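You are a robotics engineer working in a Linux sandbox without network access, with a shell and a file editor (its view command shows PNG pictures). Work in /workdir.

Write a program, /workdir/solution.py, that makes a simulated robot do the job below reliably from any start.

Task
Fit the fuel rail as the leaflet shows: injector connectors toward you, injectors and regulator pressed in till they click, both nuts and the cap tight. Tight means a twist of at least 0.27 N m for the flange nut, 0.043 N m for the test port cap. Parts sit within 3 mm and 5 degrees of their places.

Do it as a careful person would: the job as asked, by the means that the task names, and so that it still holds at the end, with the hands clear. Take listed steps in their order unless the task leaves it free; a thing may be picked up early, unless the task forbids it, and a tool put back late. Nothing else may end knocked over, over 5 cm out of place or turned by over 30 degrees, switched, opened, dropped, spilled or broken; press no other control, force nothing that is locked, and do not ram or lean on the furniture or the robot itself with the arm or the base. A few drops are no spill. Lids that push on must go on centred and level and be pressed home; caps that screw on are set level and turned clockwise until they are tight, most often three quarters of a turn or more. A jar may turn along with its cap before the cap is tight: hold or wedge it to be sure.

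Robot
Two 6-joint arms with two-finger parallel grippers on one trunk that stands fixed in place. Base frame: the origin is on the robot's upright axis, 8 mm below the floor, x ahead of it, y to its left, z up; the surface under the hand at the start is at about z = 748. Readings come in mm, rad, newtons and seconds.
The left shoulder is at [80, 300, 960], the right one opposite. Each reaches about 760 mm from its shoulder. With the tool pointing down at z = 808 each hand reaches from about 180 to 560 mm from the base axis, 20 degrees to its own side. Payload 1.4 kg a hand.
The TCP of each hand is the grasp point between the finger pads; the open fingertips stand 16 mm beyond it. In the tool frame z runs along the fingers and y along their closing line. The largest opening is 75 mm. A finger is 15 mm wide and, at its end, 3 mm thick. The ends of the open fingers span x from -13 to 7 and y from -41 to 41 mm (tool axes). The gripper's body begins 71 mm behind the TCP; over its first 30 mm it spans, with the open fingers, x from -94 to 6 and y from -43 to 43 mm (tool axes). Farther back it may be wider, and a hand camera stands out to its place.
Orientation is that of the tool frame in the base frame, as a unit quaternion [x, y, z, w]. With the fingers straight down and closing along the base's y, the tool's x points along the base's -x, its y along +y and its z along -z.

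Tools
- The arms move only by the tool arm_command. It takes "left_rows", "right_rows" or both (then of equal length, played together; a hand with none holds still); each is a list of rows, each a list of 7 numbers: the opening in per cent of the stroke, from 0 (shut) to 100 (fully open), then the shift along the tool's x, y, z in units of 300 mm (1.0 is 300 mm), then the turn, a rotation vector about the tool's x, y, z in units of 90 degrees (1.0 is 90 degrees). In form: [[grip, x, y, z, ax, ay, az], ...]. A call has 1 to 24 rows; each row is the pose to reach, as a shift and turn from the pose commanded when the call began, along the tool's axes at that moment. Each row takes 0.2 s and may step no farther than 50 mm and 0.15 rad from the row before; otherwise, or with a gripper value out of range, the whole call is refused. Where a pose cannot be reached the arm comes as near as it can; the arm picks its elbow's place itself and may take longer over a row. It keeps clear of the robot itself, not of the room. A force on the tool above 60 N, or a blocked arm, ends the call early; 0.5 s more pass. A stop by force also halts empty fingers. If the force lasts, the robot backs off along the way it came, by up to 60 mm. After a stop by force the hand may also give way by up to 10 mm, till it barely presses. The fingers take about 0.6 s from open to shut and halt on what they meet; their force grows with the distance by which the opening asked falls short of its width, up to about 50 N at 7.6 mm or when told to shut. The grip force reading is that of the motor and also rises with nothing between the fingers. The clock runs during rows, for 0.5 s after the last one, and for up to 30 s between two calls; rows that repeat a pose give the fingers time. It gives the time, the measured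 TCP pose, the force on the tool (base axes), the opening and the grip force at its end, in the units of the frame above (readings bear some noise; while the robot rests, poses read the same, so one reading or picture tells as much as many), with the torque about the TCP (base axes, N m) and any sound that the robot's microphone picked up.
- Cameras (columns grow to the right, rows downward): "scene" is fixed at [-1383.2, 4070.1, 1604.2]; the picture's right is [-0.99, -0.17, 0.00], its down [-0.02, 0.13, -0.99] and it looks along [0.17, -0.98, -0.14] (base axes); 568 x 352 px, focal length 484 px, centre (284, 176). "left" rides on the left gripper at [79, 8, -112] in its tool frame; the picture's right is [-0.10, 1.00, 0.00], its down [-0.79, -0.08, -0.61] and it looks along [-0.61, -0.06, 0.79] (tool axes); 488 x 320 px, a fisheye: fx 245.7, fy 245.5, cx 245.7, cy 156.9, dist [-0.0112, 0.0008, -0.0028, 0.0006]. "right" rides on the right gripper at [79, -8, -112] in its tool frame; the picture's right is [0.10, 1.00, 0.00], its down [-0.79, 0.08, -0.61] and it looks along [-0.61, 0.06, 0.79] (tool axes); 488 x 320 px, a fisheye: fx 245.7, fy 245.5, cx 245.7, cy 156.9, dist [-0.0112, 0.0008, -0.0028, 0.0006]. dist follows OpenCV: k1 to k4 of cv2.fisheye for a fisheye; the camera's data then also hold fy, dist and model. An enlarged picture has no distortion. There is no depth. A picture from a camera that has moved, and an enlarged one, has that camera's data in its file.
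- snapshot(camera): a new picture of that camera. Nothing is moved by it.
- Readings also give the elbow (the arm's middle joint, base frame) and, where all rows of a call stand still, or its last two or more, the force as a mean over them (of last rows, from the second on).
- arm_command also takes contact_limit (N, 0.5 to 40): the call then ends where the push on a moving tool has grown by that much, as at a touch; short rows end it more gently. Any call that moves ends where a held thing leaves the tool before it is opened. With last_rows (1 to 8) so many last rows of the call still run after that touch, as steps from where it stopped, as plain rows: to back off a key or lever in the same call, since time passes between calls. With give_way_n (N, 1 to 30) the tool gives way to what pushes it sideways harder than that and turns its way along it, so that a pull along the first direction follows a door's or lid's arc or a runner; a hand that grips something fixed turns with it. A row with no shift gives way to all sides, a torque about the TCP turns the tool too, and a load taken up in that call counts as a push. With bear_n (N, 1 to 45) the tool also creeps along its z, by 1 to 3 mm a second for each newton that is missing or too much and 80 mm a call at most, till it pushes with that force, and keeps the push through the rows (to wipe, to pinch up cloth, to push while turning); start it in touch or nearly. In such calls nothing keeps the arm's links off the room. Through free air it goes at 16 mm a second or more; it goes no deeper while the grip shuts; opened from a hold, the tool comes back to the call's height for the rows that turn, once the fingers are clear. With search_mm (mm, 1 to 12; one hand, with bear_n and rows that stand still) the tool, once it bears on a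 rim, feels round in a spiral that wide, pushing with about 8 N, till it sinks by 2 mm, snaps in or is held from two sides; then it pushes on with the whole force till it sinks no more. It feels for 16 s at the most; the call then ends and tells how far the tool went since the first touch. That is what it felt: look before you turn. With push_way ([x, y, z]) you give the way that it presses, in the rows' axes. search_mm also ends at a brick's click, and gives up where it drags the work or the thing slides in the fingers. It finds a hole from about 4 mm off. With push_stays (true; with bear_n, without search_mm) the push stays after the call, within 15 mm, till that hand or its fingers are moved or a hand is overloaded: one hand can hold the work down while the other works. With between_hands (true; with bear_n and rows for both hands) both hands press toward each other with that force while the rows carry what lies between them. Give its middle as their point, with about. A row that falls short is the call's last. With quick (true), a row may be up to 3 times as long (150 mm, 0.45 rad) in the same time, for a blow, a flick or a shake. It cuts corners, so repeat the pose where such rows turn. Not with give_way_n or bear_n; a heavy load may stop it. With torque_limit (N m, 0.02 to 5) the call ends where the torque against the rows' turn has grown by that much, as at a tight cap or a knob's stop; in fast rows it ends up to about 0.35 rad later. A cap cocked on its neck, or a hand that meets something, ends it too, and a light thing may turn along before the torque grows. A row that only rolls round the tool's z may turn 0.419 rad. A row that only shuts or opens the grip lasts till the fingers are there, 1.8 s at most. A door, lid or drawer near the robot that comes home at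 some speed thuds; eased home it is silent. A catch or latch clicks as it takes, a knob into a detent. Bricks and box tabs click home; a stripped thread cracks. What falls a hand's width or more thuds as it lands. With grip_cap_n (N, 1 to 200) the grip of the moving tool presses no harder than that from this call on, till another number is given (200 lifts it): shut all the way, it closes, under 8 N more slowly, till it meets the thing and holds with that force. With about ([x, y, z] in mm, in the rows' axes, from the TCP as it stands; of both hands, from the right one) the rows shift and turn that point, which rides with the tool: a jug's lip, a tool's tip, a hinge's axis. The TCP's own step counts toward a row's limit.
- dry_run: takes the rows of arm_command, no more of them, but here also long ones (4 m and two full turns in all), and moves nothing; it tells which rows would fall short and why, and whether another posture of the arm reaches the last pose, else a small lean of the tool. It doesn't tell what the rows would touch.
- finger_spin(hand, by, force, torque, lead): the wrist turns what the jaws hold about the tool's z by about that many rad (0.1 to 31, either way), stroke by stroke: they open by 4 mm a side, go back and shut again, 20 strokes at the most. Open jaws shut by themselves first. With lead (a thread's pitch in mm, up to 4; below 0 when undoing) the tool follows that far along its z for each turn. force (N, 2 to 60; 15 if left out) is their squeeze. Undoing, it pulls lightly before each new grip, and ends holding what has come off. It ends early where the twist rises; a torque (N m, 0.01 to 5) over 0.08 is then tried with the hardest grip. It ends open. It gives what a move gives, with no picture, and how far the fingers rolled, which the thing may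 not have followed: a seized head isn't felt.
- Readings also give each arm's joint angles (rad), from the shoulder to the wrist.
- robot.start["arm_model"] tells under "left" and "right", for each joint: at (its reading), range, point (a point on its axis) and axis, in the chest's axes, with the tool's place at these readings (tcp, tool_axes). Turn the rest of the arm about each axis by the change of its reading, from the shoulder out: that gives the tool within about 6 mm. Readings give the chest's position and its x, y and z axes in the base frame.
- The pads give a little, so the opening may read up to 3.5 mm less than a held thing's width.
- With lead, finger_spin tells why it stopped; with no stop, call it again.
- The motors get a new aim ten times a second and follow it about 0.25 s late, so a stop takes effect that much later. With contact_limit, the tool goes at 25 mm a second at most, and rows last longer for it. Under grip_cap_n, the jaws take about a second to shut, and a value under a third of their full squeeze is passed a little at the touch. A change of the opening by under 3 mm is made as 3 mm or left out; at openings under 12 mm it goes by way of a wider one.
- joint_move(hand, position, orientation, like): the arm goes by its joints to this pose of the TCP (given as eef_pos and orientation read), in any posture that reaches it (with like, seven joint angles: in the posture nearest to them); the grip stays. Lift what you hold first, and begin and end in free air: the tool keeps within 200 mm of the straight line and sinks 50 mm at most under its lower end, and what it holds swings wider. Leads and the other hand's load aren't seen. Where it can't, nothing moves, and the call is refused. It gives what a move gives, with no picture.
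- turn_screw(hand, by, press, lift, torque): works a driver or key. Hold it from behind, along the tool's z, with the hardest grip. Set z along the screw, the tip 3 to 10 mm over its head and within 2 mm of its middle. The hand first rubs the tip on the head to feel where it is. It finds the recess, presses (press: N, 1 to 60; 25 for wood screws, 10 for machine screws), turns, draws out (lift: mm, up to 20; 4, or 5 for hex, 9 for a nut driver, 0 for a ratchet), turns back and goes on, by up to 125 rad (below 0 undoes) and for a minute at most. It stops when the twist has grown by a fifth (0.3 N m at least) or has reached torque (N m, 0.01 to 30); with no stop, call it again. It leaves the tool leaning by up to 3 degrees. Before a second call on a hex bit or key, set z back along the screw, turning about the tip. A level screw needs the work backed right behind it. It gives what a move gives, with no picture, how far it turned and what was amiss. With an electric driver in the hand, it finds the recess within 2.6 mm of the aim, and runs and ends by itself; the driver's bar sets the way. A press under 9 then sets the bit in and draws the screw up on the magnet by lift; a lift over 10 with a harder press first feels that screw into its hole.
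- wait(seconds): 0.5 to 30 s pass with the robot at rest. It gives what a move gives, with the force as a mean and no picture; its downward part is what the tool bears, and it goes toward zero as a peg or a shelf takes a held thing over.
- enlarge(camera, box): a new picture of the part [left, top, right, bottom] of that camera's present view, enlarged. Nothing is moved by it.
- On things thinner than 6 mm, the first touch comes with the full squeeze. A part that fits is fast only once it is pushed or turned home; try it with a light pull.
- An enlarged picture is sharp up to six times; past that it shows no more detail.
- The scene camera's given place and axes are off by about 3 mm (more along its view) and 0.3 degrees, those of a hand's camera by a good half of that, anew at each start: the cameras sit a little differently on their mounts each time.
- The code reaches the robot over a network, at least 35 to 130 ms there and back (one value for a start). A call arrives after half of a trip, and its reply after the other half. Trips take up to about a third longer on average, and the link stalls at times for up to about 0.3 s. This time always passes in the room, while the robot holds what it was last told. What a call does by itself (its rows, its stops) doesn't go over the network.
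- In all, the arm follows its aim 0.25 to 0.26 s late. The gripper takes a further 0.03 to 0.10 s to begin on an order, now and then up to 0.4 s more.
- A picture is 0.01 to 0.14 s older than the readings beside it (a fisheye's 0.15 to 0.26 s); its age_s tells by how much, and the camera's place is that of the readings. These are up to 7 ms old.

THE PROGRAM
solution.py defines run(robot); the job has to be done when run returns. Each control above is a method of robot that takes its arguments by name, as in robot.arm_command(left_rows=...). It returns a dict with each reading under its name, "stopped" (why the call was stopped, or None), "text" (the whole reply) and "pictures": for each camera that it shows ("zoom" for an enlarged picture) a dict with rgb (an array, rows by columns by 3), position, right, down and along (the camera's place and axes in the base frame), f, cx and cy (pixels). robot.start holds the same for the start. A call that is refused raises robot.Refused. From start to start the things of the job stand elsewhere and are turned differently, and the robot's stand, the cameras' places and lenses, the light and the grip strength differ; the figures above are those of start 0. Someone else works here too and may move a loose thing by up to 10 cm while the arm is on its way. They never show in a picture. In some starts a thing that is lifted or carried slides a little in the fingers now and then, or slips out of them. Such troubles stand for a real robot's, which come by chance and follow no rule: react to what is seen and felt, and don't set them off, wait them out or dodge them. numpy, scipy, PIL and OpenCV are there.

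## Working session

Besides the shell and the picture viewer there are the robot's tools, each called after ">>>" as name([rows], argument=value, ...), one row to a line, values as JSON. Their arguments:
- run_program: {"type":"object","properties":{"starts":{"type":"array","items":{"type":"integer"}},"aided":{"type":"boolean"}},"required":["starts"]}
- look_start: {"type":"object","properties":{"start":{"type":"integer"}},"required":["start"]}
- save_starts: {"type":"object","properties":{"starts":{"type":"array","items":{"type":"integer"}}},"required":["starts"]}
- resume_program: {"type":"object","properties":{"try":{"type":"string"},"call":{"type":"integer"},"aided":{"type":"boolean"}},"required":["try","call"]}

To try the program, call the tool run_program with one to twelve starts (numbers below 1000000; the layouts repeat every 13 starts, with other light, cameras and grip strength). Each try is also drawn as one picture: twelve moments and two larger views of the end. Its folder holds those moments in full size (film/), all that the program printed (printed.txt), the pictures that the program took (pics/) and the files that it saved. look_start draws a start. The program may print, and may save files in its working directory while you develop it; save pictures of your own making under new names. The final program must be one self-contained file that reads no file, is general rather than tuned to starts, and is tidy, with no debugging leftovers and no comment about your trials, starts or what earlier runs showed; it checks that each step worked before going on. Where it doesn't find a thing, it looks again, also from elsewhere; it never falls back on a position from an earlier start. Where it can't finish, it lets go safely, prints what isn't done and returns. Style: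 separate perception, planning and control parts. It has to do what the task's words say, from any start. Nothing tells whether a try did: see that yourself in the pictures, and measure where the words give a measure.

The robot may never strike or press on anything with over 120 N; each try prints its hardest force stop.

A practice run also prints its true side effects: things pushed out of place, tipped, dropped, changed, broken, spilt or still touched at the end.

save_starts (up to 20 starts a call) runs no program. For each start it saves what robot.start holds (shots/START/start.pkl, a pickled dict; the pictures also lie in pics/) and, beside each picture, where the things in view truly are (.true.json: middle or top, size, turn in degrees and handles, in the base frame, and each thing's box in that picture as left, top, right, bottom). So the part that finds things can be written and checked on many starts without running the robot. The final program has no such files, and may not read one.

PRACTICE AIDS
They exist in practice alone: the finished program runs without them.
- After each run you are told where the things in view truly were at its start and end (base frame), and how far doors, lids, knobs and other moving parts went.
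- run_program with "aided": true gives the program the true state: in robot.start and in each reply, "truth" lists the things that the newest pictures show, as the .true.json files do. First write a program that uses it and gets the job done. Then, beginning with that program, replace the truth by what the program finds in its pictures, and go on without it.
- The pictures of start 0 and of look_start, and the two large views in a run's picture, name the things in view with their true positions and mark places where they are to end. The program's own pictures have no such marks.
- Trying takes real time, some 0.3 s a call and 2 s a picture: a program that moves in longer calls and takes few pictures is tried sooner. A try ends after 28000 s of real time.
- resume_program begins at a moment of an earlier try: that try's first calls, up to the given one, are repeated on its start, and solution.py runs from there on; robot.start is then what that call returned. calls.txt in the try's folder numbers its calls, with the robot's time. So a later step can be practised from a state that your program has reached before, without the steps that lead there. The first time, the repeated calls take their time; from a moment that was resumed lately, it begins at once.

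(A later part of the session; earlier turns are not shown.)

```bash
cd /workdir && cat src/b_shape.py src/d_vision.py
```

```text
# =============================================================================
# Shapes
# =============================================================================

class Shape:
    """A rigid thing's surfaces (to hide things), edges (to be seen) and bulk (to be avoided)."""

    def __init__(self):
        self.cones = np.zeros((0, 10))    # origin, axis, r0, z0, r1, z1
        self.hulls = []                   # planes of convex bodies
        self.edges = np.zeros((0, 11))    # point, tangent or axis, radius, slope, side, spacing, group
        self.rods = np.zeros((0, 8))      # middle, axis, radius, half length
        self.boxes = np.zeros((0, 6))     # middle, half sizes
        self.groups = 0

    @staticmethod
    def _stations(span):
        count = max(2, int(span / 0.7))
        return (np.arange(count) + 0.5) / count

    def _mark(self, points, directions, span, radius=0.0, slope=0.0, side=0.0):
        rows = np.zeros((len(points), 11))
        rows[:, :3], rows[:, 3:6], rows[:, 6] = points, directions, radius
        rows[:, 7:] = slope, side, span / len(points), self.groups
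        self.edges = np.vstack([self.edges, rows])
        self.groups += 1

    def line(self, a, b):
        a, b = np.array(a, float), np.array(b, float)
        span = length(b - a)
        self._mark(a + self._stations(span)[:, None] * (b - a), unit(b - a), span)

    def loop(self, corners):
        for a, b in zip(corners, np.roll(corners, -1, axis=0)):
            self.line(a, b)

    def circle(self, centre, axis, radius):
        u = square_to(axis)
        v = np.cross(axis, u)
        angle = 2 * np.pi * self._stations(2 * np.pi * radius)[:, None]
        self._mark(centre + radius * (np.cos(angle) * u + np.sin(angle) * v),
                   np.cos(angle) * v - np.sin(angle) * u, 2 * np.pi * radius)

    def lathe(self, origin, axis, profile):
        """A turned body.  Profile rows are (radius, height, flags): 'o' shows the circle
        there, '|' the outline from there to the next row."""
        origin = np.array(origin, float)
        for (r0, z0, flags), following in zip(profile, profile[1:] + [None]):
            if 'o' in flags:
                self.circle(origin + z0 * axis, axis, r0)
            if following is None:
                break
            r1, z1 = following[:2]
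            z1 = z1 if abs(z1 - z0) > 1e-3 else z0 + 1e-3
            self.cones = np.vstack([self.cones, [*origin, *axis, r0, z0, r1, z1]])
            if '|' in flags:
                span = np.hypot(r1 - r0, z1 - z0)
                part = self._stations(span)
                for side in (-1, 1):
                    self._mark(origin + (z0 + part[:, None] * (z1 - z0)) * axis, axis, span,
                               r0 + part * (r1 - r0), (r1 - r0) / (z1 - z0), side)

    def hull(self, corners):
        self.hulls.append(np.unique(np.round(ConvexHull(corners).equations, 6), axis=0))

    def block(self, low, high):
        """A box that hides things and is to be avoided."""
        self.hull([(x, y, z) for x in (low[0], high[0]) for y in (low[1], high[1]) for z in (low[2], high[2])])
        self.box(low, high)

    def box(self, low, high):
        low, high = np.array(low, float), np.array(high, float)
        self.boxes = np.vstack([self.boxes, [*(low + high) / 2, *np.abs(high - low) / 2]])

    def rod(self, origin, axis, radius, z0, z1):
        middle = np.array(origin, float) + axis * (z0 + z1) / 2
        self.rods = np.vstack([self.rods, [*middle, *axis, radius, abs(z1 - z0) / 2]])

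    def edge_points(self, eye):
        """Edge samples as seen from eye: points, tangents, points to test for sight, validity."""
        points, tangents = self.edges[:, :3].copy(), self.edges[:, 3:6].copy()
        probes, valid = points.copy(), np.ones(len(points), bool)
        rows = np.flatnonzero(self.edges[:, 8])
        centre, axis = points[rows], tangents[rows]
        radius, slope, side = self.edges[rows, 6:9].T
        height = dot(eye - centre, axis)
        across = eye - centre - height[:, None] * axis
        cosine = (radius + slope * height) / np.maximum(length(across), 1e-6)
        valid[rows] = np.abs(cosine) < 0.95
        sine = side * np.sqrt(np.maximum(1 - cosine ** 2, 0))
        radial = cosine[:, None] * unit(across) + sine[:, None] * np.cross(axis, unit(across))
        points[rows] = centre + radius[:, None] * radial
        probes[rows] = points[rows] + 0.1 * radial
        tangents[rows] = unit(axis + slope[:, None] * radial)
        return points, tangents, probes, valid

    def first_hit(self, eye, rays):
        """Distance along each ray from eye to the nearest surface."""
        nearest = np.full(len(rays), np.inf)
        if len(self.cones):
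            origin, axis = self.cones[:, :3], self.cones[:, 3:6]
            r0, z0, r1, z1 = self.cones[:, 6:].T
            middle = origin + axis * (z0 + z1)[:, None] / 2 - eye
            bound = np.maximum(r0, r1) ** 2 + (z1 - z0) ** 2 / 4
            ray, cone = np.nonzero(dot(middle, middle) - (rays @ middle.T) ** 2 < bound)
            start = (eye - origin)[cone]
            height, climb = dot(start, axis[cone]), dot(rays[ray], axis[cone])
            slope = ((r1 - r0) / (z1 - z0))[cone]
            radius = r0[cone] + slope * (height - z0[cone])
            a = 1 - climb ** 2 * (1 + slope ** 2)
            b = dot(start, rays[ray]) - climb * (height + slope * radius)
            c = dot(start, start) - height ** 2 - radius ** 2
            root = b * b - a * c
            a = np.where(np.abs(a) < 1e-12, 1e-12, a)
            for sign in (-1, 1):
                t = (-b + sign * np.sqrt(np.abs(root))) / a
                z = height + t * climb
                hit = (root > 0) & (t > 0) & ((z - z0[cone]) * (z - z1[cone]) <= 0)
                np.minimum.at(nearest, ray[hit], t[hit])
        for planes in self.hulls:
            rate = rays @ planes[:, :3].T
            t = -(planes[:, :3] @ eye + planes[:, 3]) / np.where(np.abs(rate) < 1e-9, 1e-9, rate)
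            enter = np.where(rate < -1e-9, t, 0).max(axis=1)
            leave = np.where(rate < -1e-9, np.inf, t).min(axis=1)
            nearest = np.where((enter < leave) & (enter > 0), np.minimum(nearest, enter), nearest)
        return nearest

    def distance(self, points):
        """Signed distance from points to the bulk."""
        nearest = np.full(len(points), np.inf)
        for box in self.boxes:
            gap = np.abs(points - box[:3]) - box[3:]
            nearest = np.minimum(nearest, length(np.maximum(gap, 0)) + np.minimum(gap.max(axis=1), 0))
        for rod in self.rods:
            offset = points - rod[:3]
            along = offset @ rod[3:6]
            out = np.sqrt(np.maximum(dot(offset, offset) - along ** 2, 0)) - rod[6]
            end = np.abs(along) - rod[7]
            gap = np.hypot(np.maximum(out, 0), np.maximum(end, 0)) + np.minimum(np.maximum(out, end), 0)
            nearest = np.minimum(nearest, gap)
        return nearest


class Thing:
    """A shape at a pose, with the job's common size factor."""

    def __init__(self, kind, shape, frame, scale=1.0):
        self.kind, self.shape, self.frame, self.scale = kind, shape, frame, scale

    def at(self, frame):
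        return Thing(self.kind, self.shape, frame, self.scale)

    @property
    def place(self):
        return place_of(self.frame)

    def point(self, local):
        return carry(self.frame, np.asarray(local, float) * self.scale)

    def local(self, points):
        return carry(inverse(self.frame), points) / self.scale

    def first_hit(self, eye, rays):
        return self.shape.first_hit(self.local(eye), rays @ axes_of(self.frame)) * self.scale

    def distance(self, points):
        return self.shape.distance(self.local(points)) * self.scale


# =============================================================================
# Perception
# =============================================================================

class Picture:
    """One picture with its lens, and the pose at which its camera is believed to be."""

    def __init__(self, data, camera, hand):
        self.rgb = data['rgb']
        self.focal = np.array([data['f'], data.get('fy', data['f'])])
        self.centre = np.array([data['cx'], data['cy']]) - 0.5
        self.bend = np.array(data['dist']) if 'dist' in data else None
        self.size = np.array(self.rgb.shape[1::-1])
        self.camera = camera
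        self.hand = hand
        self._smooth = {}

    @property
    def eye(self):
        return place_of(self.camera)

    def _bent(self, angle):
        return angle * np.polyval([*self.bend[::-1], 1], angle ** 2)

    def project(self, points):
        local = (np.asarray(points, float) - self.eye) @ axes_of(self.camera)
        if self.bend is None:
            return self.centre + self.focal * local[..., :2] / np.maximum(local[..., 2:], 1e-3)
        out = np.maximum(length(local[..., :2]), 1e-9)
        angle = np.minimum(np.arctan2(out, local[..., 2]), 1.6)
        return self.centre + self.focal * local[..., :2] * (self._bent(angle) / out)[..., None]

    def rays(self, pixels):
        flat = (np.asarray(pixels, float) - self.centre) / self.focal
        if self.bend is not None:
            bent = np.maximum(length(flat), 1e-9)
            angle = bent
            for _ in range(3):
                angle = angle + bent - self._bent(angle)
            flat = flat * (np.tan(np.minimum(angle, 1.5)) / bent)[..., None]
        local = np.concatenate([flat, np.ones(flat.shape[:-1] + (1,))], axis=-1)
        return unit(local) @ axes_of(self.camera).T

    def inside(self, pixels, border=2):
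        within = np.all((pixels >= border) & (pixels <= self.size - 1 - border), axis=-1)
        if self.bend is not None:
            within &= length((pixels - self.centre) / self.focal) < 1.02
        return within

    def smooth(self, blur):
        """The picture blurred, on a scale on which steps count alike in light and shade."""
        if blur not in self._smooth:
            self._smooth[blur] = np.log(cv2.GaussianBlur(self.rgb.astype(np.float32), (0, 0), blur) + 25)
        return self._smooth[blur]

    def sample(self, image, pixels):
        flat = np.ascontiguousarray(pixels.reshape(pixels.shape[0], -1, 2), np.float32)
        values = cv2.remap(image, flat, None, cv2.INTER_LINEAR, borderMode=cv2.BORDER_REPLICATE)
        return values.reshape(pixels.shape[:-1] + image.shape[2:])

    def sees(self, points, others=(), slack=0.8):
        """Which points lie in the picture and are hidden neither by the hand nor by others."""
        seen = self.inside(self.project(points))
        for thing in (self.hand, *others):
            rows = np.flatnonzero(seen)
            offset = points[rows] - self.eye
            seen[rows] = thing.first_hit(self.eye, unit(offset)) > length(offset) - slack
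        return seen


class EdgeTrace:
    """The visible edge samples of a thing in one picture, and the picture's edges across them."""

    CONTRAST = 0.035

    def __init__(self, picture, thing, others, pitch):
        """pitch: the wanted distance between samples, in pixels."""
        points, tangents, probes, valid = thing.shape.edge_points(thing.local(picture.eye))
        points, tangents = thing.point(points), tangents @ axes_of(thing.frame).T
        pixels = picture.project(points)
        along = (picture.project(points + 0.01 * tangents) - pixels) * 100
        run = np.cumsum(np.minimum(length(along) * thing.shape.edges[:, 9] * thing.scale / pitch, 1))
        rows = np.flatnonzero(valid & (np.diff(np.floor(run), prepend=0) > 0) & picture.inside(pixels))
        rows = rows[picture.sees(thing.point(probes[rows]), (thing, *others))]
        self.picture, self.rows = picture, rows
        self.points, self.pixels, self.along = points[rows], pixels[rows], unit(along[rows])
        self.normals = self.along[:, ::-1] * [1, -1]
        pull = np.stack([dot(picture.project(self.points + 0.01 * axis) - self.pixels, self.normals)
                         for axis in (X, Y, Z)], axis=-1) * 100
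        self.jacobian = np.hstack([pull, np.cross(self.points - thing.place, pull)])

    def strengths(self, reach, stride=1):
        """Edge strength from 0 to 1 at offsets -reach to reach (in strides) across each sample."""
        if not len(self.rows):
            return np.zeros((0, 2 * reach + 1))
        across = np.arange(-reach - 1, reach + 2)[:, None, None] * self.normals[:, None, None]
        aside = np.array([-1.5, 0, 1.5])[:, None] * self.along[:, None, None]
        grid = self.pixels[:, None, None] + stride * (across + aside)
        colours = self.picture.sample(self.picture.smooth(0.7 * stride), grid)
        middle = colours.mean(axis=2)
        slope = length(middle[:, 2:] - middle[:, :-2]) / 2
        skew = length(colours[:, 1:-1, 2] - colours[:, 1:-1, 0]) / 3
        slope = slope * slope ** 2 / (slope ** 2 + 2 * skew ** 2 + 1e-9)
        return slope / (slope + self.CONTRAST) * self.picture.inside(grid[:, 1:-1, 1])

    def peaks(self, reach, stride=1, keep=4):
        """Offsets in pixels and strengths of the strongest edges across each sample."""
        strength = self.strengths(reach + 1, stride)
        before, middle, after = strength[:, :-2], strength[:, 1:-1], strength[:, 2:]
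        top = np.where((middle >= before) & (middle > after), middle, 0)
        fraction = 0.5 * (after - before) / np.maximum(2 * middle - before - after, 1e-9)
        best = np.argsort(-top, axis=1)[:, :keep]
        offsets = best - reach + np.clip(np.take_along_axis(fraction, best, 1), -0.5, 0.5)
        return offsets * stride, np.take_along_axis(top, best, 1)


class Fit:
    """The outcome of matching a thing's edges to pictures."""

    def __init__(self, thing, information, match, count):
        self.thing, self.information, self.match, self.count = thing, information, match, count


def fit_edges(thing, pictures, doubt, others=(), blurs=(4, 2, 1, 1), expected=None):
    """Moves a thing until its edges lie on those of the pictures.

    doubt is the covariance of its pose about expected (by default where it starts);
    blurs are the match tolerances in pixels, from coarse to fine.
    """
    expected = thing.frame if expected is None else expected
    stiffness = np.linalg.inv(doubt)
    information, match, count = np.zeros((6, 6)), 0.0, 0
    for blur in blurs:
        stride = max(1, int(round(blur / 2.5)))
        traces = [EdgeTrace(picture, thing, others, 3 + blur / 2) for picture in pictures]
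        jacobian = np.vstack([trace.jacobian for trace in traces])
        count = len(jacobian)
        if count < 8:
            return Fit(thing, np.zeros((6, 6)), 0.0, count)
        found = [trace.peaks(int(np.ceil(3 * blur / stride)), stride) for trace in traces]
        offsets, strengths = (np.vstack(part) for part in zip(*found))
        strayed, step = difference(thing.frame, expected), np.zeros(6)
        for sigma in blur * np.array([1.2, 1, 1, 0.8, 0.8, 0.7]):
            misses = offsets - (jacobian @ step)[:, None]
            votes = strengths ** 2 * np.exp(-0.5 * (misses / sigma) ** 2)
            votes /= votes.sum(axis=1, keepdims=True) + 0.08
            weight = votes.sum(axis=1) / (2 * sigma) ** 2
            pull = (votes * offsets).sum(axis=1) / (2 * sigma) ** 2
            information = jacobian.T @ (jacobian * weight[:, None])
            step = np.linalg.solve(information + stiffness, jacobian.T @ pull - stiffness @ strayed)
        match = float(votes.sum(axis=1).mean())
        thing = thing.at(nudged(thing.frame, step))
    return Fit(thing, information, match, count)


def slide_onto_edges(thing, picture, span, others=(), keep=1):
    """The thing shifted square to the line of sight, by up to span, to where its edges match best."""
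    sight = unit(thing.place - picture.eye)
    plane = np.stack([square_to(sight), np.cross(sight, square_to(sight))])
    per_mm = picture.focal[0] / length(thing.place - picture.eye)
    stride = max(1, int(np.ceil(span * per_mm / 24)))
    trace = EdgeTrace(picture, thing, others, 3 + 2 * stride)
    if len(trace.rows) < 8:
        return [thing]
    steps = int(np.ceil(span * per_mm / stride))
    reach = 2 * steps
    strength = trace.strengths(reach, stride)
    grid = np.stack(np.meshgrid(*[np.arange(-steps, steps + 1)] * 2), axis=-1) * stride / per_mm @ plane
    index = np.rint(grid.reshape(-1, 3) @ trace.jacobian[:, :3].T / stride).astype(int)
    score = strength[np.arange(len(strength)), np.clip(index + reach, 0, 2 * reach)].mean(axis=1)
    score = score.reshape(grid.shape[:2]).astype(np.float32)
    tops = np.argwhere(score >= cv2.dilate(score, np.ones((3, 3))))
    tops = tops[np.argsort(-score[tuple(tops.T)])[:keep]]
    return [thing.at(shifted(thing.frame, grid[row, column])) for row, column in tops]
```

```bash
cd /workdir && for f in dev/vt.py dev/dimfit.py dev/models0.py dev/models1.py dev/fit3.py dev/arm1.py dev/kin.py dev/collect2.py; do echo "#### $f"; cat $f; done
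```

```text
#### dev/vt.py
import pickle,glob,sys,os,time
for f in sorted(glob.glob('/workdir/src/[a-d]_*.py')): exec(compile(open(f).read(),f,'exec'))
np.set_printoptions(precision=2,suppress=True,linewidth=170)
def loadlog(n): return pickle.load(open(glob.glob(f'/workdir/runs/{n}*/log.pkl')[0],'rb'))
def sheet(ims,cols,sc=1,labels=None,name='a',flip=False):
    out=[]
    for k,im in enumerate(ims):
        im=im[...,::-1] if im.ndim==3 else np.dstack([im]*3)
        if flip: im=im[::-1,::-1]
        im=cv2.resize(np.ascontiguousarray(im),None,fx=sc,fy=sc,interpolation=cv2.INTER_AREA if sc<1 else cv2.INTER_CUBIC)
        if labels is not None: cv2.putText(im,str(labels[k]),(3,14),0,.5,(0,255,255),1)
        out.append(im)
    H=max(i.shape[0] for i in out); W=max(i.shape[1] for i in out); rows=-(-len(out)//cols); M=np.zeros((rows*H,cols*W,3),np.uint8)
    for k,i in enumerate(out): M[k//cols*H:k//cols*H+i.shape[0],k%cols*W:k%cols*W+i.shape[1]]=i
    cv2.imwrite(f'/workdir/pics/{name}.png',M)
def readcam(d): return pose(d['position'],Rotation.from_matrix(np.stack([d['right'],d['down'],d['along']],1)).as_matrix())
def readtool(st,side): return pose(st[side+'_eef_pos'],Rotation.from_quat(st[side+'_orientation']).as_matrix())
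def overlay(pic,things,others=(),sc=1.5,pitch=5,handmask=False):
    im=cv2.resize(pic.rgb,None,fx=sc,fy=sc,interpolation=cv2.INTER_CUBIC)
    for t in things:
        tr=EdgeTrace(pic,t,[o for o in (*things,*others) if o is not t],pitch)
        for u,v in tr.pixels: cv2.circle(im,(int(((u+.5)*sc-.5)*16),int(((v+.5)*sc-.5)*16)),12,(255,0,0),-1,cv2.LINE_AA,4)
    if handmask:
        g=np.stack(np.meshgrid(np.arange(im.shape[1]),np.arange(im.shape[0])),-1).reshape(-1,2)
        m=np.isfinite(pic.hand.first_hit(pic.eye,pic.rays((g+.5)/sc-.5))).reshape(im.shape[:2]).astype(np.uint8)
        im[m!=cv2.erode(m,np.ones((2,2)))]=(0,255,0)
    return im
#### dev/dimfit.py
# offline joint fit of a parametric shape's dimensions and of per-stance poses
_counts=[]; _mode=['free',0]
def _st(span):
    if _mode[0]=='frozen': n=_counts[_mode[1]]; _mode[1]+=1
    else: n=max(2,int(span/.7)); _counts.append(n)
    return (np.arange(n)+.5)/n
Shape._stations=staticmethod(_st)
def dimfit(build,D,stances,blurs,fixed=(),dsig=1.5,verbose=True):
    """stances: list of dict(pics, thing(frame,scale), doubt, others, expected)"""
    names=[k for k in D if k not in fixed]; n=len(names); D0=dict(D)
    for blur in blurs:
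        _counts.clear(); _mode[:]=['free',0]; base=build(**D); var=[]
        for k in names:
            _mode[:]=['frozen',0]; var.append(build(**{**D,k:D[k]+.02}))
        _mode[0]='free'
        stride=max(1,int(round(blur/2.5))); S=[]
        for st in stances:
            t=st['thing']; t.shape=base; J=[];O=[];W=[];G=[];MM=[]
            st.setdefault('expected',t.frame)
            vp={}
            for p in st['pics']:
                tr=EdgeTrace(p,t,st.get('others',()),3+blur/2)
                if len(tr.rows)<3: continue
                key=tuple(p.eye)
                if key not in vp: vp[key]=[v.edge_points(t.local(p.eye))[0] for v in var]
                Jd=np.stack([dot(t.point(v[tr.rows])-tr.points,tr.jacobian[:,:3])/.02 for v in vp[key]],1)
                o,w=tr.peaks(int(np.ceil(3*blur/stride)),stride); J.append(np.hstack([tr.jacobian,Jd]));O.append(o);W.append(w);G.append(base.edges[tr.rows,10]);MM.append(length(tr.jacobian[:,:3]))
                p._smooth.clear()
            if J: S.append((st,np.vstack(J),np.vstack(O),np.vstack(W),np.concatenate(G),np.concatenate(MM)))
        dd=np.zeros(n); xs=[np.zeros(6) for _ in S]
        for sigma in blur*np.array([1.2,1,1,.8,.8,.7]):
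            A=np.eye(n)/dsig**2; b=-np.array([D[k]-D0[k] for k in names])/dsig**2; keep=[]; stats=[]
            for (st,J,O,W,G,MM),x in zip(S,xs):
                mis=O-(J@np.r_[x,dd])[:,None]; v=W**2*np.exp(-.5*(mis/sigma)**2); v/=v.sum(1,keepdims=True)+.08
                H=J.T@(J*v.sum(1)[:,None])/(2*sigma)**2; g=J.T@(v*O).sum(1)/(2*sigma)**2; K=np.linalg.inv(st['doubt'])
                st['info']=H[:6,:6]; st['match']=v.sum(1).mean(); st['count']=len(J)
                Hi=np.linalg.inv(H[:6,:6]+K); g6=g[:6]-K@difference(st['thing'].frame,st['expected'])
                A+=H[6:,6:]-H[6:,:6]@Hi@H[:6,6:]; b+=g[6:]-H[6:,:6]@Hi@g6; keep.append((Hi,g6,H[:6,6:]))
                stats.append(np.c_[G,v.sum(1),(v*mis).sum(1)/MM,(v*mis**2).sum(1)/MM**2])
            dd=np.linalg.solve(A,b); xs=[Hi@(g6-B@dd) for Hi,g6,B in keep]
        for (st,*_),x in zip(S,xs): st['thing']=st['thing'].at(nudged(st['thing'].frame,x))
        for k,d in zip(names,dd): D[k]+=d
        if verbose: print('blur',blur,'match %.3f'%np.mean([s[0]['match'] for s in S]),'max dd %.2f'%np.abs(dd).max())
    sd=np.sqrt(np.diag(np.linalg.inv(A)))
    print('dict('+','.join(f'{k}={D[k]:.2f}' for k in D)+')'); print('weak:',[(k,round(s,2)) for k,s in zip(names,sd) if s>.1])
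    shape=build(**D)
    for st in stances: st['thing'].shape=shape
    return D,np.vstack(stats)
def groupstats(stats):
    for g in np.unique(stats[:,0]):
        s=stats[stats[:,0]==g]; w=s[:,1].sum()+1e-9
        print('g%d n%d m%.2f b%.2f s%.2f'%(g,len(s),s[:,1].mean(),s[:,2].sum()/w,np.sqrt(s[:,3].sum()/w)),end=' | ')
    print()
#### dev/models0.py
MD=dict(pitch=91.,bz=71.2,br=17.,cr=12.6,cz=65.,hr=7.2,sx=44.3,sz=154.8,pz=111.6,pr=9.,pr0=14.,sr=4.,f0=-38.,f1=-26.,fz=60.,b0=92.,b1=104.,bwz=58.,wy=170.,wyb=166.,hz=31.5,hrad=16.,rr=21.,rz=31.5,cf=-63.4,cb=131.8,cy=202.4,tf=-52.1,tb=122.,ty=191.9,tr=8.5,tz=7.,plate=6.,kz=46.,kr=4.5)
def manifold_shape(pitch,bz,br,cr,cz,hr,sx,sz,pz,pr,pr0,sr,f0,f1,fz,b0,b1,bwz,wy,wyb,hz,hrad,rr,rz,cf,cb,cy,tf,tb,ty,tr,tz,plate,kz,kr):
    s=Shape()
    s.block((cf,-cy,0),(cb,cy,plate)); s.loop(np.array([(cf,-cy,plate),(cb,-cy,plate),(cb,cy,plate),(cf,cy,plate)]))
    for x0,x1,z,w in ((f0,f1,fz,wy),(b0,b1,bwz,wyb)):
        s.block((x0,-w,plate),(x1,w,z))
        for x in (x0,x1):
            s.line((x,-w+10,z),(x,w-10,z))
            for y in (-w,w): s.line((x,y,plate+10),(x,y,z-10))
    for k in (1.5,.5,-.5,-1.5):
        y=k*pitch
        s.lathe((0,y,0),Z,[(br,rz,'|'),(br,bz,'o'),(cr,bz,'o'),(cr,cz,''),(hr,cz,'o'),(hr,rz+rr,'')])
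        s.lathe((0,y,rz),X,[(rr,f1,'|'),(rr,b0,'')])
        s.circle(np.array([f0,y,hz]),X,hrad)
    for y in (-pitch,pitch):
        s.lathe((sx,y,0),Z,[(pr0,plate,'|'),(pr,pz,'o'),(sr,pz,'|'),(sr,sz,'o'),(0,sz,'')])
    for y in (-pitch,0,pitch): s.circle(np.array([f0,y,kz]),X,kr)
    for x in (tf,tb):
        for y in (-ty,ty): s.lathe((x,y,0),Z,[(tr,plate,''),(tr,tz,'o'),(0,tz+6,'')])
    return s
def hand_shape(width):
    s=Shape()
    for sg in (-1,1):
        s.hull([(x,sg*(width/2+y),z) for z,x0,x1,y0,y1 in [(17,-6,8,-1,4.5),(-62,-80,9,-1,26)] for x in (x0,x1) for y in (y0,y1)])
    s.hull([(x,y,z) for x in (-95,8) for y in (-70,70) for z in (-58,-250)])
    return s
#### dev/models1.py
MD=dict(pitch=91.00,bz=73.60,br=17.57,cr=13.65,cr2=12.6,cd=1.5,cz=68.56,hr=7.02,hr2=8.1,hd=1.2,sx=45.02,sz=156.69,sr2=3.2,pz=113.60,pr=10.20,pr0=13.97,sr=4.03,f0=-38.64,f1=-25.86,fz=60.04,ch=1.,b0=90,b1=103,wy=178.,hz=33.,hrad=16.,rr=21.96,cf=-64.66,cb=134.24,cy=203.31,tf=-51.18,tb=122.52,ty=192.75,tr=8.5,tz=7.,plate=6.00,kz=49.60,kr=4.38,pc=1.,gz=68.6)
def manifold_shape(pitch,bz,br,cr,cr2,cd,cz,hr,hr2,hd,sx,sz,sr2,pz,pr,pr0,sr,f0,f1,fz,ch,b0,b1,wy,hz,hrad,rr,cf,cb,cy,tf,tb,ty,tr,tz,plate,kz,kr,pc,gz):
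    s=Shape()
    s.hull([(x,y,z) for z,c in((0,0),(plate-pc,0),(plate,pc)) for x in (cf+c,cb-c) for y in (-cy+c,cy-c)])
    for z,c in ((plate,pc),(plate-pc,0),(0,0)): s.loop(np.array([(cf+c,-cy+c,z),(cb-c,-cy+c,z),(cb-c,cy-c,z),(cf+c,cy-c,z)]))
    for x0,x1 in ((f0,f1),(b0,b1)):
        s.hull([(x,y,z) for z,c,e in((plate,0,0),(fz-8,0,0),(fz-ch,0,4),(fz,ch,9)) for x in (x0+c,x1-c) for y in (-wy+e,wy-e)])
        for x,sg in ((x0,1),(x1,-1)):
            s.line((x+sg*ch,-wy+10,fz),(x+sg*ch,wy-10,fz)); s.line((x,-wy+10,fz-ch),(x,wy-10,fz-ch))
            s.line((x,-wy+10,plate),(x,wy-10,plate))
            for y in (-wy,wy): s.line((x+sg*ch/2,y,plate+10),(x+sg*ch/2,y,fz-10))
    for k in (1.5,.5,-.5,-1.5):
        y=k*pitch
        s.lathe((0,y,0),Z,[(br,hz,''),(br,hz+rr-6,'|'),(br,gz,'o|'),(br,bz,'o'),(cr,bz,'o'),(cr2,bz-cd,'o'),(cr2,cz,'o'),(hr2,cz,'o'),(hr,cz-hd,'o'),(hr,hz+rr,'')])
        s.lathe((0,y,hz),X,[(rr,f1,'o|'),(rr,b0,'o')])
        s.circle(np.array([f0,y,hz]),X,hrad)
    for y in (-pitch,pitch):
        s.lathe((sx,y,0),Z,[(pr0,plate,''),(pr0+(pr-pr0)*.45,plate+(pz-plate)*.45,'|'),(pr,pz,'o'),(sr,pz,'o|'),(sr,sz-1,''),(sr2,sz,'o'),(0,sz,'')])
    for y in (-pitch,0,pitch): s.circle(np.array([f0,y,kz]),X,kr)
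    for x in (tf,tb):
        for y in (-ty,ty): s.lathe((x,y,0),Z,[(tr,plate,''),(tr,tz,'o'),(5.5,tz,''),(5.5,tz+4,''),(0,tz+4,'')])
    return s
#### dev/fit3.py
exec(open('/workdir/dev/vt.py').read()); exec(open('/workdir/dev/models0.py').read()); exec(open('/workdir/dev/models1.py').read()); exec(open('/workdir/dev/dimfit.py').read())
P=[e for e in loadlog('009') if e['kind']=='pic']
hs=hand_shape(75); sh=manifold_shape(**MD)
def mk(e): return Picture(e['pic'],readcam(e['pic']),Thing('hand',hs,readtool(e['state'],e['side'])))
ST=[dict(pics=[mk(e) for e in P[i+1:i+3]],thing=Thing('m',sh,fr),doubt=spread(10,5),i=i) for i,fr,_ in pickle.load(open('/workdir/dev/fit2.pkl','rb'))[1]]
D,stats=dimfit(manifold_shape,MD,ST,(3,2,1.5,1,1,.8,.8),fixed=('pitch','plate'),dsig=.5)
print(np.sort([s['match'] for s in ST])[:10]); groupstats(stats[(stats[:,0]<50)|(stats[:,0]>95)])
pickle.dump((D,[(s['i'],s['thing'].frame,s['info']) for s in ST]),open('/workdir/dev/fit3.pkl','wb'))
ims=[overlay(ST[k]['pics'][j],[ST[k]['thing']],sc=1.5,pitch=7) for k,j in ((4,1),(10,0),(58,0),(60,1))]
sheet(ims,2,1,flip=True)
#### dev/arm1.py
import pickle
LOG=[]
_p=print
def print(*a,**k):
    with open('dbg.txt','a') as f: _p(*a,**k,file=f)
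DOWN = np.array([[-1.,0,0],[0,1,0],[0,0,-1]])
CAM={'left':(np.array([79,8,-112.]),np.array([[-0.10,1,0],[-.79,-.08,-.61],[-.61,-.06,.79]]).T),'right':(np.array([79,-8,-112.]),np.array([[0.10,1,0],[-.79,.08,-.61],[-.61,.06,.79]]).T)}
CAM={k:(v[0],Rot.from_matrix(v[1]).as_matrix()) for k,v in CAM.items()}
class Arm:
    def __init__(s, robot, side):
        s.r=robot; s.side=side; s.last=robot.start; s.k=Kin(side); s.p,s.R=s.meas(); s.g=100
    def meas(s):
        return np.array(s.last[s.side+'_eef_pos'],float), Rot.from_quat(s.last[s.side+'_orientation']).as_matrix()
    def send(s,P,R,g,**kw):
        rows=[[float(x) for x in (g,*(s.R.T@(p-s.p)/300),*(Rot.from_matrix(s.R.T@r).as_rotvec()/(np.pi/2)))] for p,r in zip(P,R)]
        s.last=s.r.arm_command(**{s.side+'_rows':rows},**kw); s.p,s.R,s.g=P[-1],R[-1],g
        if s.last['stopped'] or 'out of reach' in s.last['text']:
            print('STOPPED',s.last['text']); s.p,s.R=s.meas()
        LOG.append(dict(kind='move',side=s.side,cmd=(s.p,s.R),**{k:v for k,v in s.last.items() if k not in('pictures',)}))
    def move(s,p,R,g=None,hold=2,**kw):
        g=s.g if g is None else g
        a,_=s.k.ik(s.p,s.R); b,m=s.k.ik(np.array(p,float),R)
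        if m<0: print('unreachable',p); return False
        n=1
        while True:
            P,Rs=s.k.fk(a+(b-a)*np.linspace(0,1,n+1)[:,None])
            if np.linalg.norm(np.diff(P,axis=0),axis=1).max()<40 and Rot.from_matrix(tr(Rs[:-1])@Rs[1:]).magnitude().max()<.13: break
            n+=1
        P=list(P[1:])+[P[-1]]*hold; Rs=list(Rs[1:])+[Rs[-1]]*hold
        for i in range(0,len(P),20): s.send(P[i:i+20],Rs[i:i+20],g,**kw)
        return True
    def shot(s,box=None,**tags):
        r=s.r.snapshot(camera=s.side) if box is None else s.r.enlarge(camera=s.side,box=[int(round(x)) for x in box])
        LOG.append(dict(kind='pic',side=s.side,pic=list(r['pictures'].values())[0],truth=r.get('truth'),state={k:v for k,v in s.last.items() if k not in('pictures','truth')},**tags))
        return LOG[-1]['pic']
def look_pose(side,T,az,el,dist,roll=0,off=-.3):
    az,el,roll=np.radians([az,el,roll]); d=np.array([np.cos(el)*np.cos(az),np.cos(el)*np.sin(az),-np.sin(el)])
    right=np.array([-np.sin(az),np.cos(az),0]); Rc=np.stack([right,np.cross(d,right),d],1)@rot(2,roll)@rot(0,off)
    R=Rc@CAM[side][1].T; return np.array(T)-d*dist-R@CAM[side][0],R
def fproj(pic,P):
    P=np.atleast_2d(P)-pic['position']
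    x,y,z=P@pic['right'],P@pic['down'],P@pic['along']
    r=np.hypot(x,y); th=np.arctan2(r,z)
    k=pic['dist']; td=th*(1+k[0]*th**2+k[1]*th**4+k[2]*th**6+k[3]*th**8)
    return np.c_[pic['cx']+pic['f']*td*x/r, pic['cy']+pic['fy']*td*y/r]
def box_at(pic,P,size):
    u,v=fproj(pic,np.array(P,float))[0]; h=min(150,max(20,size/2/np.linalg.norm(np.array(P)-pic['position'])*pic['f']))
    u=np.clip(u,h,488-h); v=np.clip(v,h,320-h); return [u-h,v-h,u+h,v+h]
#### dev/kin.py
import numpy as np
from scipy.spatial.transform import Rotation as Rot
def rot(axis,a):
    a=np.asarray(a,float); c,s=np.cos(a),np.sin(a); R=np.zeros(a.shape+(3,3)); i,j=(axis+1)%3,(axis+2)%3
    R[...,axis,axis]=1; R[...,i,i]=c; R[...,j,j]=c; R[...,i,j]=-s; R[...,j,i]=s
    return R
def mv(R,v): return np.einsum('...ij,...j->...i',R,v)
def tr(R): return np.swapaxes(R,-1,-2)
R0=np.array([[0,0,1.],[0,1,0],[-1,0,0]])
class Kin:
    L1,L2,L3,TOOL=264.,np.array([245.,0,60.]),74.,np.array([44.,0,166.3])
    def __init__(s,side):
        s.sg=1 if side=='left' else -1; s.base=np.array([60.,300*s.sg,960.])
        s.lim=np.array([[-2.58,2.58],[-1.536,2.059],[-1.536,1.484],[-1.536,1.536],[-1.536,1.536],[-2.059,2.059]])
    def canon(s,q):
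        q=np.asarray(q); return np.stack([-s.sg*q[...,0],q[...,1],q[...,3]-np.pi/2,q[...,4],s.sg*(q[...,5]-np.pi/2),-s.sg*q[...,6]],-1)
    def chain(s,a):
        a=np.asarray(a,float); Z=rot(2,a[...,0]); A=Z@rot(1,a[...,1]); B=A@rot(1,a[...,2]); C=B@rot(1,a[...,3]); D=C@rot(2,a[...,4]); R=D@rot(0,a[...,5])@R0
        p0=s.base+0*Z[...,0]; p1=p0+20*Z[...,0]; p2=p1+s.L1*A[...,2]; p3=p2+B@s.L2; p4=p3+s.L3*C[...,0]
        return p4+R@s.TOOL,R,np.stack([p0,p1,p2,p3,p4,p4],-2),np.stack([Z[...,2],Z[...,1],Z[...,1],Z[...,1],C[...,2],D[...,0]],-2)
    def fk(s,a): return s.chain(a)[:2]
    def jac(s,a):
        p,R,P,A=s.chain(a); return tr(np.concatenate([np.cross(A,p[...,None,:]-P),A],-1))
    def ik(s,p,R):
        W=p-R@s.TOOL-s.base; a0=np.arctan2(W[...,1],W[...,0]); M=tr(rot(2,a0))@R@R0.T
        a4=np.arcsin(np.clip(M[...,1,0],-1,1)); ph=np.arctan2(-M[...,2,0],M[...,0,0]); ph=np.where(ph<-1.5,ph+2*np.pi,ph); a5=np.arctan2(-M[...,1,2],M[...,1,1])
        x=np.hypot(W[...,0],W[...,1])-20-s.L3*np.cos(ph); z=W[...,2]+s.L3*np.sin(ph); d=np.hypot(x,z); l2=np.linalg.norm(s.L2)
        c=(d*d-s.L1**2-l2*l2)/(2*s.L1*l2); e=np.arccos(np.clip(c,-1,1))
        a1=np.arctan2(x,z)-np.arctan2(l2*np.sin(e),s.L1+l2*np.cos(e)); a2=e-np.arctan2(s.L2[0],s.L2[2])
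        a=np.stack([a0,a1,a2,ph-a1-a2,a4,a5],-1)
        m=np.minimum(a-s.lim[:,0],s.lim[:,1]-a).min(-1)
        return a,np.minimum(m,np.where(c<1,e-.3,-.3-(c-1)))
#### dev/collect2.py
def run(robot):
    rng=np.random.default_rng(1)
    L=Arm(robot,'left'); R=Arm(robot,'right')
    for A in (L,R): A.move([400,430*A.k.sg,960],DOWN)
    for A in (L,R):
        A.move([430,560*A.k.sg,900],rot(2,.5*A.k.sg)@rot(1,-.1)@DOWN) if A is L else A.move([520,-150,1000],rot(1,-.6)@DOWN)
        for g in (100,66,33,0):
            A.move(A.p,A.R,g=g,hold=4); A.shot(tag='own'); A.shot([64,90,424,320],tag='own'); A.shot([160,90,330,260],tag='own')
        A.move([400,400*A.k.sg,980],DOWN,g=100)
    for g in (100,0):
      for yaw in (0,-60,60,110):
        R.move([390,-130,960],rot(2,np.radians(yaw))@DOWN,g=g)
        T=R.p-R.R[:,2]*(70 if g else 30)
        for az,el,d in ((-90,5,330),(-70,25,300)):
            best=None
            for roll in range(0,100,10):
              for sg in (1,-1):
                p,Rm=look_pose('left',T,az,el,d,roll*sg,-.25)
                if best is None and L.k.ik(p,Rm)[1]>.05: best=p,Rm
            if best is None: print('none',az,el); continue
            L.move(*best); pic=L.shot(tag='other',other=R.last); L.shot(box_at(pic,T,260 if g else 130),tag='other',other=R.last)
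    L.move([400,300,980],DOWN); R.move([400,-300,980],DOWN)
    for A in (L,R):
        A.move([540,100*A.k.sg,980],rot(2,-.4*A.k.sg)@rot(1,-.6)@DOWN)
        a0=A.k.ik(A.p,A.R)[0]; LOG.append(dict(kind='mark'))
        for i in range(60):
            A.move(*A.k.fk(a0+rng.normal(0,1,6)*[.006,.006,.006,.015,.015,.015]*(1 if i%20<15 else 3)),hold=i%3)
        A.move([400,300*A.k.sg,980],DOWN)
    pickle.dump(LOG,open('log.pkl','wb'))
```

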